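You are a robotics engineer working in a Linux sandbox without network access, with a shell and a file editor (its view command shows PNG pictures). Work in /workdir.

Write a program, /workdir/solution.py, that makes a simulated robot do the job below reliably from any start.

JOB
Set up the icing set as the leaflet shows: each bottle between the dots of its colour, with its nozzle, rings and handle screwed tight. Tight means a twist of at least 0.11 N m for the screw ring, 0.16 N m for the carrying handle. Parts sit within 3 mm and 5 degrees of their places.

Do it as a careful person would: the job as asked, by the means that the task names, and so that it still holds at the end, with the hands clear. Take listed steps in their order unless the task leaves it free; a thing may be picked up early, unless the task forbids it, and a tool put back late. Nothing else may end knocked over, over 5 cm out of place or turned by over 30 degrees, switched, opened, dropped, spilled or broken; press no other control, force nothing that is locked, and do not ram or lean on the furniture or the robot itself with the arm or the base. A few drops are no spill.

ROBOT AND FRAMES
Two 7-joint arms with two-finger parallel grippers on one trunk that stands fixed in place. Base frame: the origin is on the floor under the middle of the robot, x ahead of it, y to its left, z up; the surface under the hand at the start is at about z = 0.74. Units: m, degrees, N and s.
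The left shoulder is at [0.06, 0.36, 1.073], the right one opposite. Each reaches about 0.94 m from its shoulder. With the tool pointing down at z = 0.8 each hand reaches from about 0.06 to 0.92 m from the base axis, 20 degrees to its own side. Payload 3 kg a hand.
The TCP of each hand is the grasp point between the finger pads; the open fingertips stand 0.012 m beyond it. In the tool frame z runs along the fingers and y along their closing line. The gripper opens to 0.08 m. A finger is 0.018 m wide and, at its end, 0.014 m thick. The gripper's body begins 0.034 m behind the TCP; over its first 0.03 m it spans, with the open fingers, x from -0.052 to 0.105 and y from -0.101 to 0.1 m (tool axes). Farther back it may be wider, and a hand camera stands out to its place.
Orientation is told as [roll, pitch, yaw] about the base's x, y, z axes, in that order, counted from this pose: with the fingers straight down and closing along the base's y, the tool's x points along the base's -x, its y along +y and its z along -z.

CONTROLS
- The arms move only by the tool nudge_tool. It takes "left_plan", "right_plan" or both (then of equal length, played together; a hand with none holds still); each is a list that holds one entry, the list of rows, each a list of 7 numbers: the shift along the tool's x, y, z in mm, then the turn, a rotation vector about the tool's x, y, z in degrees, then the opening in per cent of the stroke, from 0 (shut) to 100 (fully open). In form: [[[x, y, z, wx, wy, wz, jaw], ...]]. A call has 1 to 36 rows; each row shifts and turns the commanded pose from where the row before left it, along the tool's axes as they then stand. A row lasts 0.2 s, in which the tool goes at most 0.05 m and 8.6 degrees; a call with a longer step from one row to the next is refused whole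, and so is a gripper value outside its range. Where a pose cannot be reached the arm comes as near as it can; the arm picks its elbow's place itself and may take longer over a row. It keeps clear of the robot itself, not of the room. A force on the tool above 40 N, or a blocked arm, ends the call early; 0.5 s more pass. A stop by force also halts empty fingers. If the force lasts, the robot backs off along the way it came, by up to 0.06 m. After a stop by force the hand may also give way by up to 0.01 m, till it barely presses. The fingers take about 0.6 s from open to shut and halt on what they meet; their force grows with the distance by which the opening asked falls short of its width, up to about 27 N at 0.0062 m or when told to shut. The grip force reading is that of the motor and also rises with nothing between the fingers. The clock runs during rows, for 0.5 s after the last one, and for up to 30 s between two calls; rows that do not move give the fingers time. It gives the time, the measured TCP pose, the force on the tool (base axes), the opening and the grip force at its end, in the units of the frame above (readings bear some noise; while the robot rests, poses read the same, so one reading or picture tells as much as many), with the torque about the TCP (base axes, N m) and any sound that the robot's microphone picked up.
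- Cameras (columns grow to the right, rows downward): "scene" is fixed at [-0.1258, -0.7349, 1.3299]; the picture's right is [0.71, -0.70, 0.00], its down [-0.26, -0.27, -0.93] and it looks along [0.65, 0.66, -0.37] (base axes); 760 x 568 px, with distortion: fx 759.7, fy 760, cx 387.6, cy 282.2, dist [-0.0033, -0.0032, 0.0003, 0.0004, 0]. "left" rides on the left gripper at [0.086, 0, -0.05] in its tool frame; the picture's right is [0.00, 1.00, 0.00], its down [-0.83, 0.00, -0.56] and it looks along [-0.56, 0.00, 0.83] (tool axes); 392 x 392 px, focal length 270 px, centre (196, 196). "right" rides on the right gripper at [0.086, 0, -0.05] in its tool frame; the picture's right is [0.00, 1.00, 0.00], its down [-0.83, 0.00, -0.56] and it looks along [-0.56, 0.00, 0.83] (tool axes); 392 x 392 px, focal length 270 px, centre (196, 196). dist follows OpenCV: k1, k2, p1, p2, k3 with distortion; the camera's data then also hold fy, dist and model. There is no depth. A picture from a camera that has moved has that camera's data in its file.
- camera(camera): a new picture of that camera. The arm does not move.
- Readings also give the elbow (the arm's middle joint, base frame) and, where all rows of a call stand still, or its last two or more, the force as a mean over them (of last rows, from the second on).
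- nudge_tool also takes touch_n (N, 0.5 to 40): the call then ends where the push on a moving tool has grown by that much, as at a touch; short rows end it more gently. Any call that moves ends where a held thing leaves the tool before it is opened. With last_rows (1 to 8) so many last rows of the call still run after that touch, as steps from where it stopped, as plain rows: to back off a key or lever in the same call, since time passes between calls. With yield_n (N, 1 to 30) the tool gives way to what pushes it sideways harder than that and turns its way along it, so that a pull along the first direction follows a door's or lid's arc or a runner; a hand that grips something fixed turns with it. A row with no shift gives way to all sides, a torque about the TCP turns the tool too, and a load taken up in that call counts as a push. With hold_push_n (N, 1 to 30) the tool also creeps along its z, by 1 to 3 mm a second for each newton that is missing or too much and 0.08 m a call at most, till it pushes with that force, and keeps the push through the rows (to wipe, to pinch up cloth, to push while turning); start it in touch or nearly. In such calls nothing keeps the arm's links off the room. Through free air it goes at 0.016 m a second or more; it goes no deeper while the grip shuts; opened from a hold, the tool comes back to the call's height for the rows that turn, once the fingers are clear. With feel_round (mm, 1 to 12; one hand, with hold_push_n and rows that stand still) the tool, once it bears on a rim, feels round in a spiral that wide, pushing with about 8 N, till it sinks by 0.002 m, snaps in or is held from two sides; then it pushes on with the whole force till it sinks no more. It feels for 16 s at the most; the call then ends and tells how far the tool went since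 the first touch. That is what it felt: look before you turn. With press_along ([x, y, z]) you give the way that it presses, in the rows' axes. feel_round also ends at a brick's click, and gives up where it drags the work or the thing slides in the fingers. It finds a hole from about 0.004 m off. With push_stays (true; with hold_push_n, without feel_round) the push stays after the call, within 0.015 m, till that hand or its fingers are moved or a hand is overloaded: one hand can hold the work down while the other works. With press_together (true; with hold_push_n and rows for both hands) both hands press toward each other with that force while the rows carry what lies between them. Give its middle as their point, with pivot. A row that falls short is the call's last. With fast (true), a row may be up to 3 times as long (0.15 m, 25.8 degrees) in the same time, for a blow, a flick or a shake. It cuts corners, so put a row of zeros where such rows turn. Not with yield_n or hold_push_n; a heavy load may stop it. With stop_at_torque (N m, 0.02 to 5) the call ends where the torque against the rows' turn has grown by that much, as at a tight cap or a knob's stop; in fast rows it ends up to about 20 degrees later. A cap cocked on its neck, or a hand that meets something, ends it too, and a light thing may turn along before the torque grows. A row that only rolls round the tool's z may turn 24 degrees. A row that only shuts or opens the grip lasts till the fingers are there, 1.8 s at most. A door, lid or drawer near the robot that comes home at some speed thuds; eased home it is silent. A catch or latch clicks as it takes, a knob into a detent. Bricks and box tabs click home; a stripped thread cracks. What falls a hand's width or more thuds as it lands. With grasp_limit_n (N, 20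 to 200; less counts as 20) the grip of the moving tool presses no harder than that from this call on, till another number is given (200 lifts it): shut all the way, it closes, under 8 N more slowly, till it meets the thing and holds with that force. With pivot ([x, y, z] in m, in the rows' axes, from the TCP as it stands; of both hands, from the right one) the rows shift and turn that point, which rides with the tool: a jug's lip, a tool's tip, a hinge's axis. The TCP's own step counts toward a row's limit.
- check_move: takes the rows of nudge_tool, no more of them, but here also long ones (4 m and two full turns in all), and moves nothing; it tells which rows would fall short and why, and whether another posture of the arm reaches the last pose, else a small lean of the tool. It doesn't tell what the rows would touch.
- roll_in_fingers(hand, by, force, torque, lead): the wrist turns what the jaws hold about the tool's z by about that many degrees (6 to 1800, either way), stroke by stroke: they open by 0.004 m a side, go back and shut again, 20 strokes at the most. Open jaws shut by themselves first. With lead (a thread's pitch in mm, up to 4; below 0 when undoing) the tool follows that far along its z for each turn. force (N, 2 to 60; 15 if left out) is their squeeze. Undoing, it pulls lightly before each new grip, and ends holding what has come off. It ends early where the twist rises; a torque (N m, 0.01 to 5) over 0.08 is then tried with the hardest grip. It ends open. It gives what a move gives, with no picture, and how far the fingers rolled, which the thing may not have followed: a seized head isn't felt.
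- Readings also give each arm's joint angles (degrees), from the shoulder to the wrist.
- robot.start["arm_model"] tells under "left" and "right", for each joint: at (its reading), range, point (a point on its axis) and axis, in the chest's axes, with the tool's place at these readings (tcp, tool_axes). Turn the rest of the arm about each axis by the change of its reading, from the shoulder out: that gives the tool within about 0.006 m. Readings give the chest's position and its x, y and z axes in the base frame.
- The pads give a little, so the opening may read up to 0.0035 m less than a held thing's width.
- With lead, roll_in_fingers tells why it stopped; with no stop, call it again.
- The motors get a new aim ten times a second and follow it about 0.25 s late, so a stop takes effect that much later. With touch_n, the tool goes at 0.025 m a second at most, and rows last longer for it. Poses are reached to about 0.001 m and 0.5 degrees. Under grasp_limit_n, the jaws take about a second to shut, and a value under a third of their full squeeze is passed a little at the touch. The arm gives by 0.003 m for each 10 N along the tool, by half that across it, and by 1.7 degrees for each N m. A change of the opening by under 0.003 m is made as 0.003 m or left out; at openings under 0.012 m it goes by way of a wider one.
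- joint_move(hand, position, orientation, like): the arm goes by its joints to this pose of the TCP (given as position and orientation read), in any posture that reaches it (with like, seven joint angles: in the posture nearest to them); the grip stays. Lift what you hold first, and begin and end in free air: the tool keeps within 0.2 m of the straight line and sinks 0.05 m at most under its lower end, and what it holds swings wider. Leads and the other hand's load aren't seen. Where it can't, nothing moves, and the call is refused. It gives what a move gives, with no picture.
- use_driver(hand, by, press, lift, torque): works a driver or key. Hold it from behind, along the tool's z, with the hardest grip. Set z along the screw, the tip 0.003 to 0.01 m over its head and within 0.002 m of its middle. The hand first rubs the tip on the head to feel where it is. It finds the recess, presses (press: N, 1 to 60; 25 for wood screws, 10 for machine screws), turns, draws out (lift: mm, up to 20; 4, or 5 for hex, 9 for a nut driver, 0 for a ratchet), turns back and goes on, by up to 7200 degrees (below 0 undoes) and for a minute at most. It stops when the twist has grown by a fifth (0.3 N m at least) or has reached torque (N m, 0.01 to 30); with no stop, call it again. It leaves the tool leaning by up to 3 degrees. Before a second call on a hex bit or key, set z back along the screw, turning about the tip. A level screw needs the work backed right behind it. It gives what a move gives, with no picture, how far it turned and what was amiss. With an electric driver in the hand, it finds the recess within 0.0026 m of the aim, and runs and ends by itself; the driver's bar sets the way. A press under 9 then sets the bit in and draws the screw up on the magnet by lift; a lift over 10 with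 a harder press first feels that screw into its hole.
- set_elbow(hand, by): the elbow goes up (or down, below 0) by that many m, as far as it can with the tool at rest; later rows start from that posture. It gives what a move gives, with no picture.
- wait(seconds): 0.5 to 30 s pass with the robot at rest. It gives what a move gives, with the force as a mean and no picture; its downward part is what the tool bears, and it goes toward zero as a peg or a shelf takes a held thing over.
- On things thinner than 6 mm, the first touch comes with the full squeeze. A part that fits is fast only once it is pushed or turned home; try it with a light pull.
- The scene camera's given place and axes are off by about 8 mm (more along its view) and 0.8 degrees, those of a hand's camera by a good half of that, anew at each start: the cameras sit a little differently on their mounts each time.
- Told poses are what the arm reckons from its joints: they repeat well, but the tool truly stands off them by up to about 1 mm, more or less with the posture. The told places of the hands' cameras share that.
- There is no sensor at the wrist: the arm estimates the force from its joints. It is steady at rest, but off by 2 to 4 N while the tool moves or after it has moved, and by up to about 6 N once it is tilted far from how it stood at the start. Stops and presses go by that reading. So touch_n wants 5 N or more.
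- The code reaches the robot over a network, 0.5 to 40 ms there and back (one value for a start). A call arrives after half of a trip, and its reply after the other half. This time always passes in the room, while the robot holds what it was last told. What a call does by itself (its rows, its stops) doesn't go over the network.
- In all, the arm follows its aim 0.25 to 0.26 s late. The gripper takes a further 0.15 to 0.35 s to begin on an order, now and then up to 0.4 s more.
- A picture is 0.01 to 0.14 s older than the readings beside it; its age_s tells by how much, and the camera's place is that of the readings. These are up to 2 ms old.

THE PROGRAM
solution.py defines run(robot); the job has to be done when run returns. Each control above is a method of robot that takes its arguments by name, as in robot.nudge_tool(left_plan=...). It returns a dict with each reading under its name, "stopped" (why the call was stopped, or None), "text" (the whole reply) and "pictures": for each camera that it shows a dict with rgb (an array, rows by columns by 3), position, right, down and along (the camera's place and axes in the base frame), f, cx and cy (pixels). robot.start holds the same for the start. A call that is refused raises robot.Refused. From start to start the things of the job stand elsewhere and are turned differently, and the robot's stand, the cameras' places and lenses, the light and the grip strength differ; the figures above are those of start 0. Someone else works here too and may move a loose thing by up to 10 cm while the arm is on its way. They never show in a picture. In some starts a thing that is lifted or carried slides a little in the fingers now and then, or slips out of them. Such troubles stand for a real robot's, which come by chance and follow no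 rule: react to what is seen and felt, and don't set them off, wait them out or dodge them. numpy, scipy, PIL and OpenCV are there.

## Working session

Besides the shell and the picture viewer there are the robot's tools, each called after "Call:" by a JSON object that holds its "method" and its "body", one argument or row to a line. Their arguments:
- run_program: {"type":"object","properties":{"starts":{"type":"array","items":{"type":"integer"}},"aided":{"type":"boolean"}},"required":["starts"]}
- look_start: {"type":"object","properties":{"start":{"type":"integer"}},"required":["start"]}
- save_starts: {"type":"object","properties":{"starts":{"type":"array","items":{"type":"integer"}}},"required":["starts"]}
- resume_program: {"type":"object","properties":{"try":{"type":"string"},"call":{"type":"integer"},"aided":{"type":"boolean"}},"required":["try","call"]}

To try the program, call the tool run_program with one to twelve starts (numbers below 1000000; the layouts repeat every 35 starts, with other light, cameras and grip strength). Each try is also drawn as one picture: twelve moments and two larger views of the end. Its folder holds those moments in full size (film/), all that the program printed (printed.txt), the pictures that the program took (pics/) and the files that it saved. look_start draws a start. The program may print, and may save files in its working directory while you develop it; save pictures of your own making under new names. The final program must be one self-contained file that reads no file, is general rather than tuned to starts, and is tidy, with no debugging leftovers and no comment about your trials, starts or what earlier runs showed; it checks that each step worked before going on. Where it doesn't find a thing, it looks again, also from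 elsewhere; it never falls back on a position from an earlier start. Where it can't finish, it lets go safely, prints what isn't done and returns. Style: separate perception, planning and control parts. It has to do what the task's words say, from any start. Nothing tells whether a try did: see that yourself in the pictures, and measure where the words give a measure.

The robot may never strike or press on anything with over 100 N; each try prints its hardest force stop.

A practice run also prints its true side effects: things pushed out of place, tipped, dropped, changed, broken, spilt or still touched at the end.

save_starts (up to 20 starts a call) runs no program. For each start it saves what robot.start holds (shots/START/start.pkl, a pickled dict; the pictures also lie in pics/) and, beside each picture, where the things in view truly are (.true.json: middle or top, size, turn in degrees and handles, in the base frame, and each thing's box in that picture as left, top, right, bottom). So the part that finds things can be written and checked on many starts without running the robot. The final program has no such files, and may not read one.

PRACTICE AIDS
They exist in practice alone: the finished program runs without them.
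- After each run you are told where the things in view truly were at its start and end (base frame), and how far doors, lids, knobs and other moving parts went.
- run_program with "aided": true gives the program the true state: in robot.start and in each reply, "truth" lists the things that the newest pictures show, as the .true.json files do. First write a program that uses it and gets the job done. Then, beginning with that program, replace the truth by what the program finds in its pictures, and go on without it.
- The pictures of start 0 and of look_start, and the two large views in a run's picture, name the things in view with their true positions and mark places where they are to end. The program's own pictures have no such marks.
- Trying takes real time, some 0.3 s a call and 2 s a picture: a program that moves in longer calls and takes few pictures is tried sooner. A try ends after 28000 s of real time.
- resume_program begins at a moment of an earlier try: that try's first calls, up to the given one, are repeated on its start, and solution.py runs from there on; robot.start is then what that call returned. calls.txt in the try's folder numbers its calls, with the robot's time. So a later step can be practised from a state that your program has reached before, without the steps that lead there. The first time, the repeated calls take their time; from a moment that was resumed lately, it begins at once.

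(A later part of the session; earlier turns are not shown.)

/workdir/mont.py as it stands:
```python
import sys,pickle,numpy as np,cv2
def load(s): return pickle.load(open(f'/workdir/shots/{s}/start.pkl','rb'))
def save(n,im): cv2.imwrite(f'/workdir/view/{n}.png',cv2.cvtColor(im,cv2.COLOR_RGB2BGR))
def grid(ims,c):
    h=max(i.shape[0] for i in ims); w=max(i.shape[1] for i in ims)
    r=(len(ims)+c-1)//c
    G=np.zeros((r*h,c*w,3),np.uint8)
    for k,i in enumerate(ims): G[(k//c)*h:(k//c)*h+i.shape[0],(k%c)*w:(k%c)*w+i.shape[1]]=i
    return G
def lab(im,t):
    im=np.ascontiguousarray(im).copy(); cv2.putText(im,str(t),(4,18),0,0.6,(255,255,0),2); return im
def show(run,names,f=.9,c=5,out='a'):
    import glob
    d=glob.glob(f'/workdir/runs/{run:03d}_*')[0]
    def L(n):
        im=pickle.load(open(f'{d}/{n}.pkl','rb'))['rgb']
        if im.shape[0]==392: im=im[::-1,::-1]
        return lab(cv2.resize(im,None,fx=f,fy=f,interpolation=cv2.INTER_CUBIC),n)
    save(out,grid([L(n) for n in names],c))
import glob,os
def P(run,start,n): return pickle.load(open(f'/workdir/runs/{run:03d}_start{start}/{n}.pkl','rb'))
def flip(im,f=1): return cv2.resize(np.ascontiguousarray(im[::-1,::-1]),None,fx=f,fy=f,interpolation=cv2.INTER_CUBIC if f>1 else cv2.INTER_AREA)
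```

```bash
cd /workdir && cat dev/a2.py && cat shots/3/pics/*scene*.true.json | head -c 6000; ls shots/3 shots/3/pics
```

```text
import sys; sys.path.insert(0,'/workdir'); sys.path.insert(0,'/workdir/dev')
from mont import *; from base0 import *
from scipy.optimize import least_squares
from scipy import ndimage as ndi
L=lambda n,r='005': pickle.load(open(f'/workdir/runs/{r}_start1/{n}.pkl','rb'))
def camRt(p,cal=np.zeros(6)):
    R=np.array([p['right'],p['down'],p['along']]).T; u,_,v=np.linalg.svd(R); R=u@v
    return R@Rot.from_rotvec(cal[3:6]).as_matrix(), p['position']+R@cal[:3]
def proj(p,X,cal=np.zeros(6)):
    R,t=camRt(p,cal); q=(X-t)@R
    f=p['f']*(1+(cal[6] if len(cal)>6 else 0)); x=q[...,:2]/q[...,2:]
    if len(cal)>7: x=x*(1+cal[7]*(x**2).sum(-1,keepdims=True))
    return x*f+[p['cx']-.5,p['cy']-.5]
def back(p,uv,z,cal=np.zeros(6)):
    R,t=camRt(p,cal); d=np.c_[(np.atleast_2d(uv)-[p['cx']-.5,p['cy']-.5])/p['f'],np.ones(len(np.atleast_2d(uv)))]@R.T
    return t+d*((z-t[2])/d[:,2])[:,None]
if __name__=='__main__':
    names=['cl%d'%i for i in range(8)]+['cr%d'%i for i in range(8,13)]
    c=np.array([.567,.215,.772])
    D=np.array([c+[*(Rot.from_euler('z',5+120*k,degrees=True).apply([.064,s*.034,0])[:2]),0] for k in range(3) for s in(-1,1)])
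    obs=[]
    for n in names:
        p=L(n); im=p['rgb'].astype(np.float32); lg=np.log(cv2.GaussianBlur(im,(0,0),.6)+4)
        o=[]
        for k,X in enumerate(D):
            uv=proj(p,X)
            a=lg[...,0]-lg[...,1]
            if k//2==1: a=-a
            yy,xx=np.mgrid[:392,:392]
            g=cv2.GaussianBlur(a,(0,0),3)-cv2.GaussianBlur(a,(0,0),7)
            g=np.where(np.hypot(xx-uv[0],yy-uv[1])<13,g,-9); v,u=np.unravel_index(g.argmax(),g.shape); uv=np.array([u,v],float)
            for it in range(3):
                W=back(p,uv,.772)[0]; t=np.arange(32)*np.pi/16; rs=np.arange(0,.0095,.0002)
                P=W+np.stack([np.cos(t),np.sin(t),0*t],1)[:,None]*rs[None,:,None]; q=proj(p,P).astype(np.float32)
                S=cv2.remap(im,q[...,0],q[...,1],cv2.INTER_CUBIC)
                cin=S[:,:12].mean((0,1)); cout=S[:,-5:].mean(1)
                w=((S-cout[:,None])*(cin-cout)[:,None]).sum(-1)/((cin-cout)**2).sum(-1)[:,None]
                r=np.clip(w[:,15:],-.1,1.1).sum(1)*.0002+.0029
                A=np.c_[np.ones(32),np.cos(t),np.sin(t)]; x=least_squares(lambda x:A@x-r,[.007,0,0],loss='cauchy',f_scale=.0003).x
                uv=proj(p,W+[x[1],x[2],0])
            o.append([*uv,x[0]])
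        obs.append(o)
    obs=np.array(obs); print(obs[...,2].mean(1))
    P=[L(n) for n in names]
    for extra in(0,2):
        m=6+extra
        def res(x):
            X=np.c_[x[2*m:2*m+12].reshape(6,2),np.full(6,x[-1])]
            return np.concatenate([(proj(p,X,x[:m] if n[1]=='l' else x[m:2*m])-o[:,:2]).ravel() for p,o,n in zip(P,obs,names)])
        s=least_squares(res,np.r_[np.zeros(2*m),D[:,:2].ravel(),.772],loss='soft_l1',f_scale=.5,x_scale=1e-3)
        x=s.x; print('rms',np.sqrt((s.fun**2).mean())); print(np.round(s.fun.reshape(-1,6,2).mean(1),2).T)
        for k in range(2): print(np.round(x[k*m:k*m+3]*1000,2),np.round(np.degrees(x[k*m+3:k*m+6]),2),x[k*m+6:k*m+m])
        X=x[2*m:2*m+12].reshape(6,2); cc=X.mean(0); print(cc,x[-1]); print(np.round(np.linalg.norm(X-cc,axis=1)*1000,2),np.round(np.degrees(np.arctan2(*(X-cc).T[::-1])),2))
        if extra==0: np.save('/workdir/dev/cal1.npy',x)
{"time_s": 0.0, "things": [{"name": "marble caddy", "centre": [0.62, 0.167, 0.764], "size": [0.19, 0.187, 0.049], "yaw": 2.0, "tilt": 0, "foot_top_z": [0.74, 0.789], "box": [343, 236, 389, 318]}, {"name": "chocolate icing bottle", "centre": [0.698, 0.423, 0.789], "size": [0.044, 0.044, 0.098], "yaw": -66.0, "tilt": 0, "foot_top_z": [0.74, 0.838], "box": [190, 211, 225, 252]}, {"name": "silver star nozzle", "centre": [0.694, -0.17, 0.767], "size": [0.024, 0.024, 0.041], "yaw": -94.0, "tilt": 0, "foot_top_z": [0.747, 0.788], "box": [512, 255, 524, 269]}, {"name": "pink icing bottle", "centre": [0.696, 0.347, 0.789], "size": [0.044, 0.044, 0.098], "yaw": -100.0, "tilt": 0, "foot_top_z": [0.74, 0.838], "box": [231, 216, 260, 247]}, {"name": "gold round nozzle", "centre": [0.701, -0.061, 0.767], "size": [0.024, 0.024, 0.041], "yaw": -94.0, "tilt": 0, "foot_top_z": [0.747, 0.788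], "box": [454, 247, 467, 262]}, {"name": "green icing bottle", "centre": [0.451, 0.266, 0.789], "size": [0.044, 0.044, 0.098], "yaw": -124.0, "tilt": 0, "foot_top_z": [0.74, 0.838], "box": [254, 346, 289, 382]}, {"name": "blue leaf nozzle", "centre": [0.698, -0.115, 0.767], "size": [0.024, 0.024, 0.041], "yaw": -94.0, "tilt": 0, "foot_top_z": [0.747, 0.788], "box": [483, 250, 495, 265]}, {"name": "screw ring", "centre": [0.576, 0.018, 0.747], "size": [0.034, 0.032, 0.014], "yaw": -66.0, "tilt": 0, "foot_top_z": [0.74, 0.754], "box": [406, 306, 425, 325]}, {"name": "screw ring", "centre": [0.585, -0.067, 0.747], "size": [0.034, 0.032, 0.014], "yaw": -121.0, "tilt": 0, "foot_top_z": [0.74, 0.754], "box": [451, 305, 470, 325]}, {"name": "screw ring", "centre": [0.552, -0.159, 0.747], "size": [0.034, 0.032, 0.014], "yaw": -118.0, "tilt": 0, "foot_top_z": [0.74, 0.754], "box": [499, 325, 519, 345]}, {"name": "carrying handle", "centre": [0.711, -0.232, 0.762], "size": [0.032, 0.032, 0.14], "yaw": -85.0, "tilt": 81, "foot_top_z": [0.733, 0.791], "box": [522, 242, 565, 284]}, {"name": "nozzle rack", "centre": [0.696, -0.145, 0.753], "size": [0.22, 0.056, 0.026], "yaw": -94.0, "tilt": 0, "foot_top_z": [0.74, 0.766], "box": [446, 241, 562, 286]}, {"name": "icing set leaflet", "centre": [0.844, 0.256, 0.873], "size": [0.42, 0.193, 0.265], "yaw": -91.0, "tilt": 0, "foot_top_z": [0.74, 1.005], "box": [175, 68, 419, 232]}]}shots/3:
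pics
start.pkl

shots/3/pics:
000_left.json
000_left.png
000_left.true.json
000_right.json
000_right.png
000_right.true.json
000_scene.json
000_scene.png
000_scene.true.json
```

```bash
cd /workdir && cat > dev/v1.py <<'E'
import sys; sys.path.insert(0,'/workdir')
from mont import *
S=[35,38,43,47,49,55,60,61,62,69]
ims=[]
for s in S[:5]:
    for n in ['sl0','sl1','sr1','sr0']:
        ims.append(lab(flip(P(11,s,n)['rgb'],1),f'{s} {n}'))
save('a',grid(ims,4))
ims=[]
for s in S[5:]:
    for n in ['sl0','sl1','sr1','sr0']:
        ims.append(lab(flip(P(11,s,n)['rgb'],1),f'{s} {n}'))
save('b',grid(ims,4))
E
python dev/v1.py
```

```text
(no output)
```

View /workdir/view/a.png

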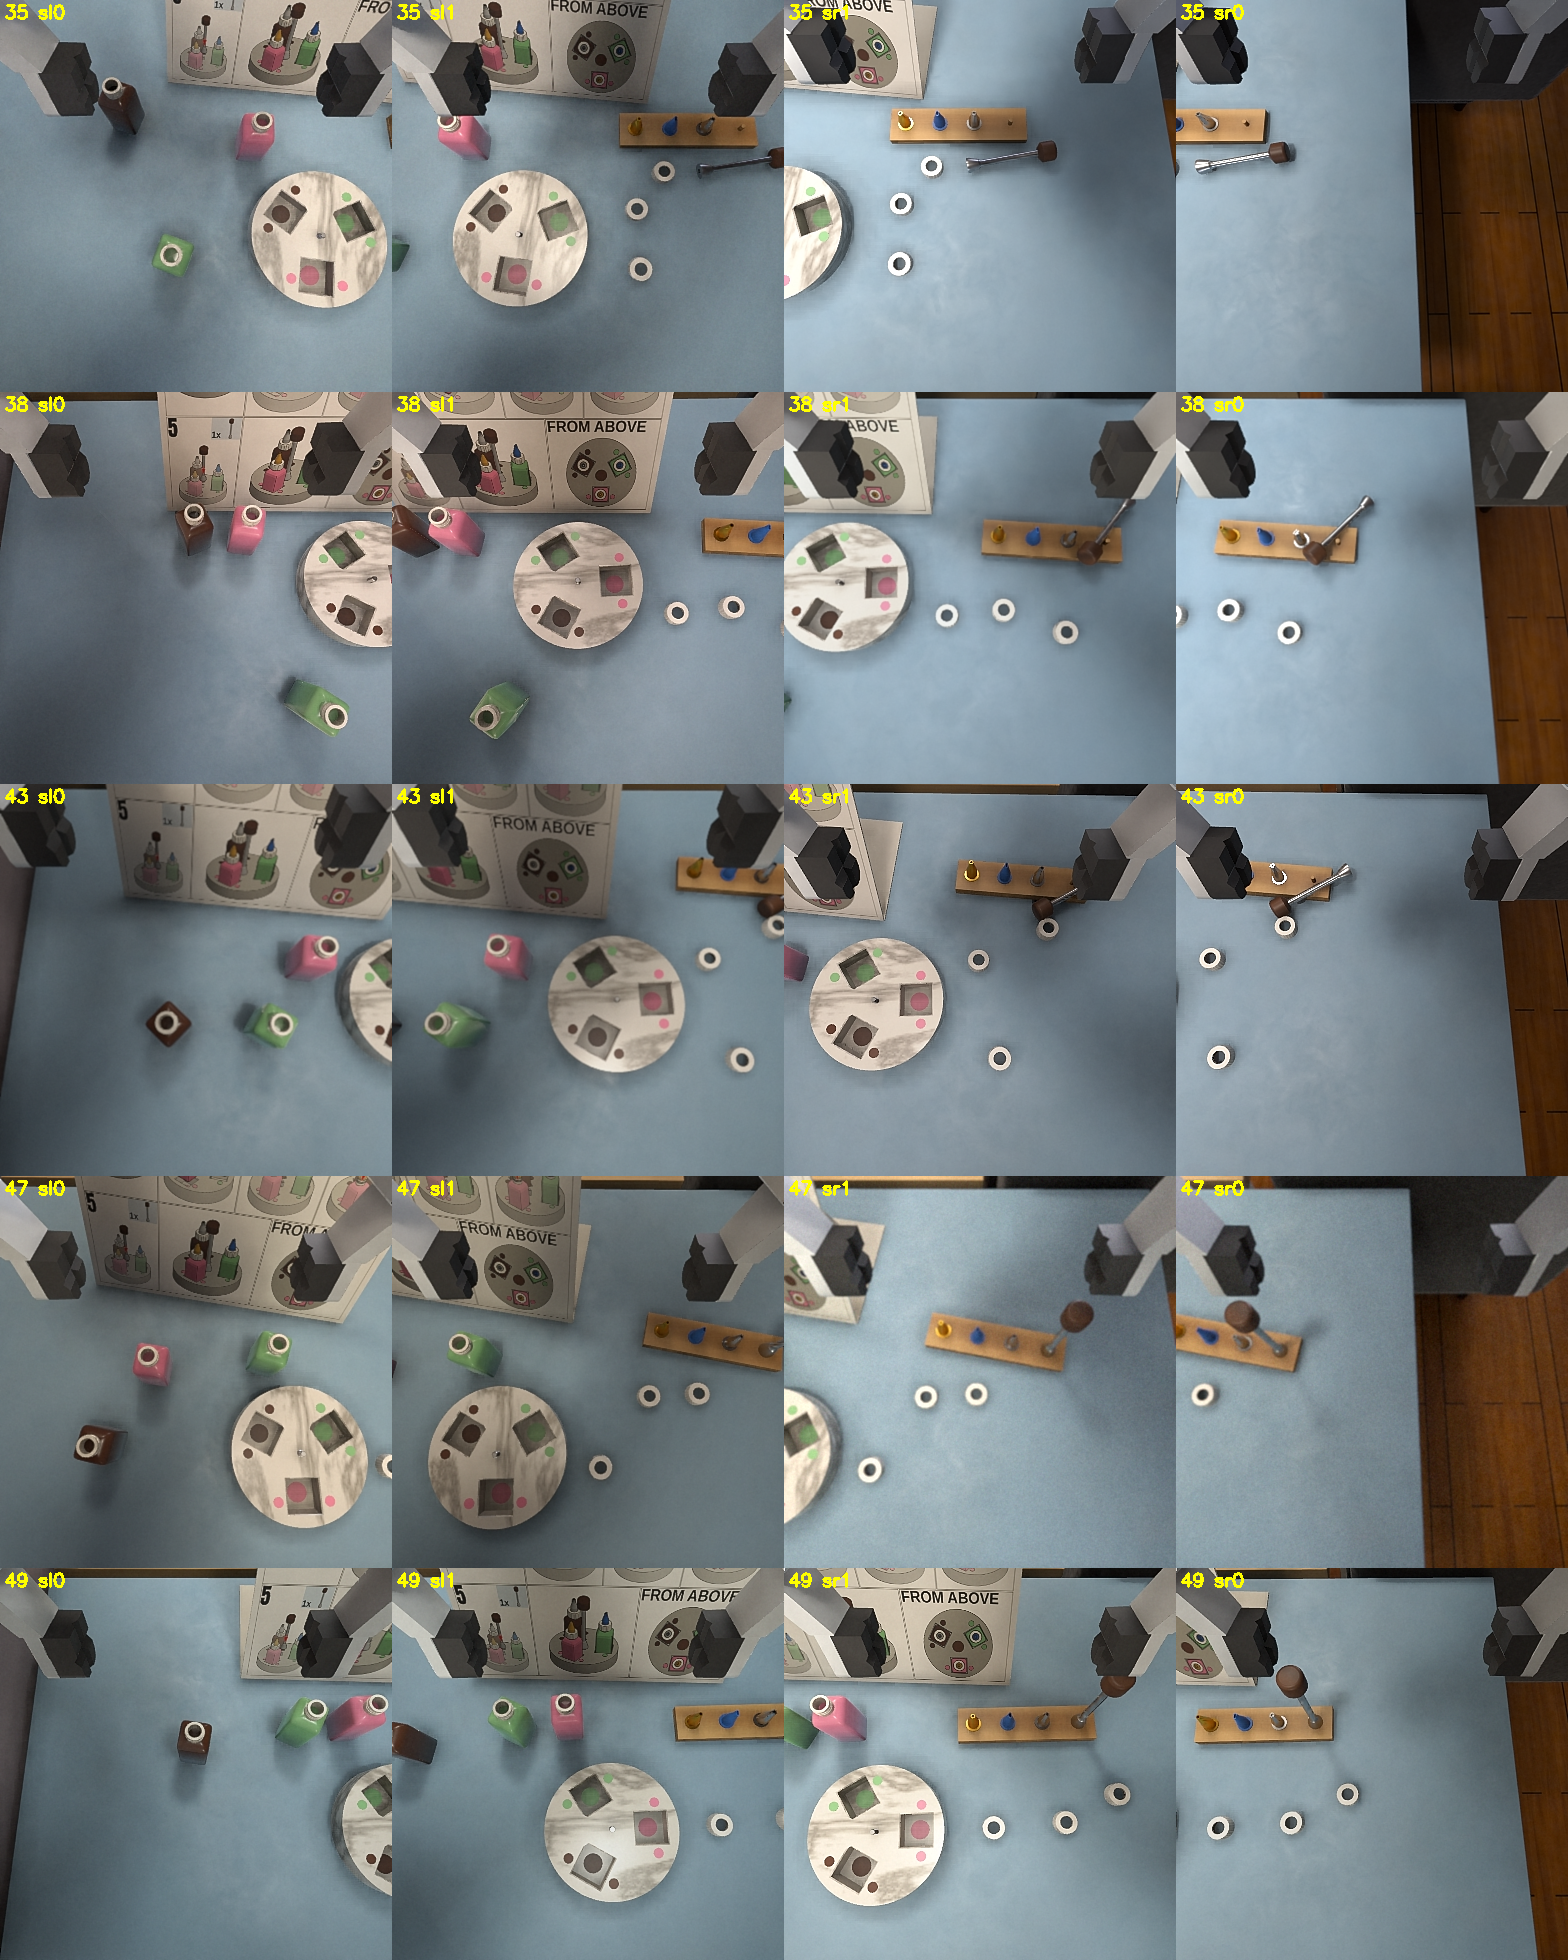

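View /workdir/view/b.png

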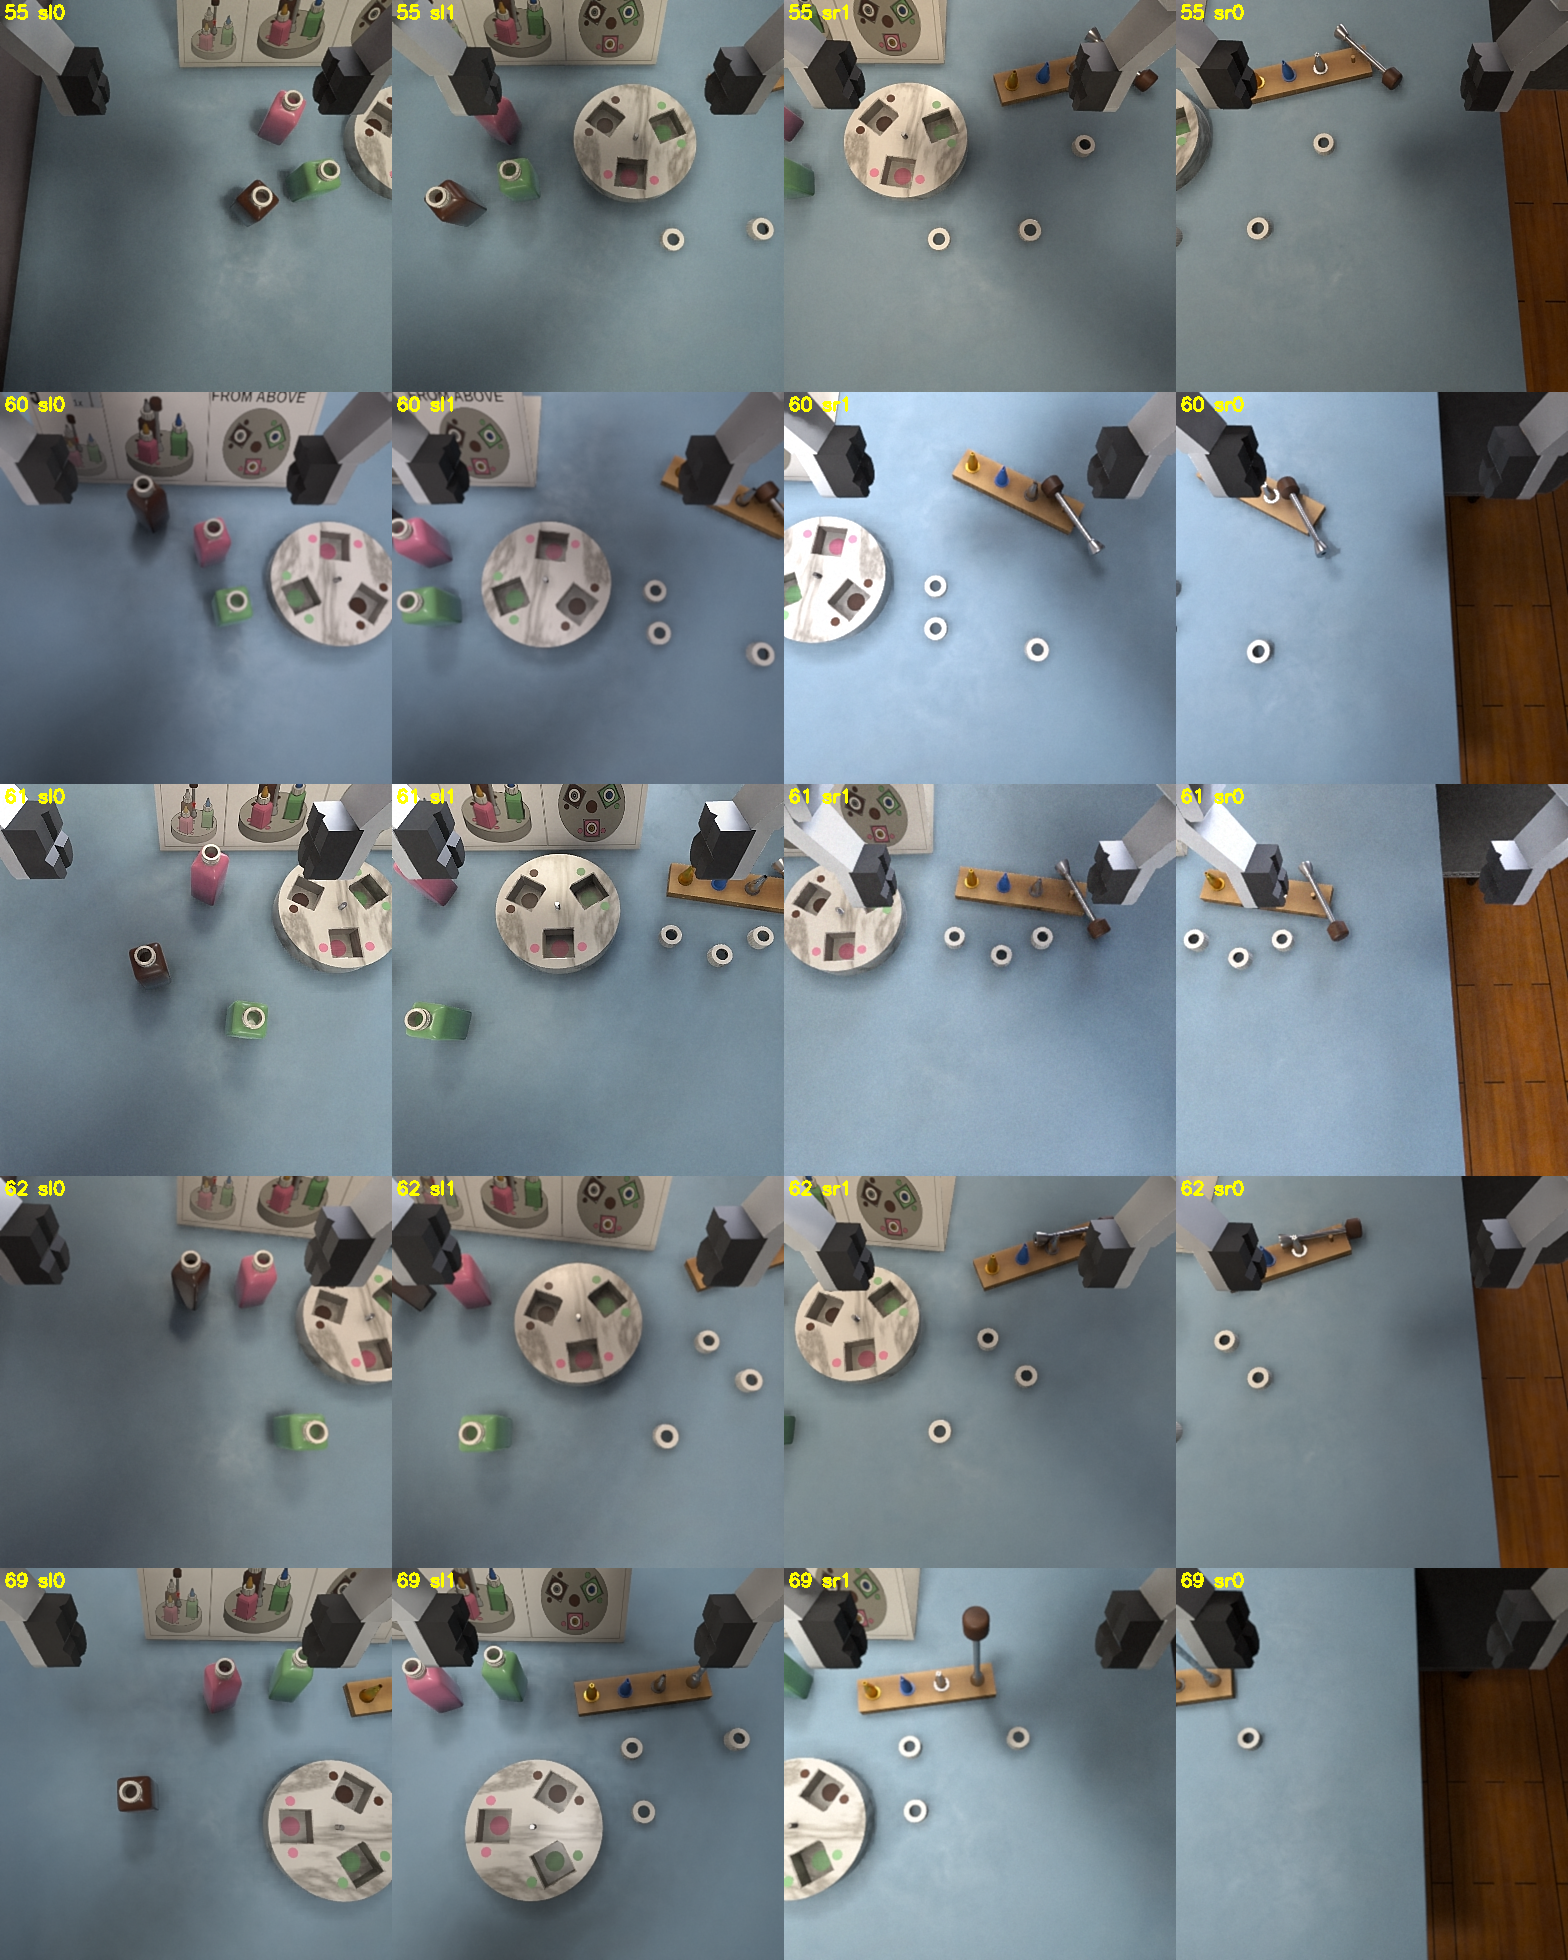

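```bash
cd /workdir && cat > dev/v1.py <<'E'
import sys; sys.path.insert(0,'/workdir')
from mont import *
ims=[]
for s in [38,43,60,62]:
    for n in ['ochoc','ogold','osilv','ocarr']:
        ims.append(lab(flip(P(11,s,n)['rgb'],1),f'{s} {n}'))
save('a',grid(ims,4))
ims=[lab(flip(P(r,1,n)['rgb'],1),n) for r,n in [(7,'b_overgreen'),(7,'b_overchoc'),(7,'n_up'),(7,'n_over'),(7,'n_in'),(7,'r_up'),(7,'r_over'),(7,'r_in'),(7,'r_done'),(10,'h_up'),(10,'h_over'),(10,'h_done')]]
save('b',grid(ims,4))
E
python dev/v1.py
```

```text
(no output)
```

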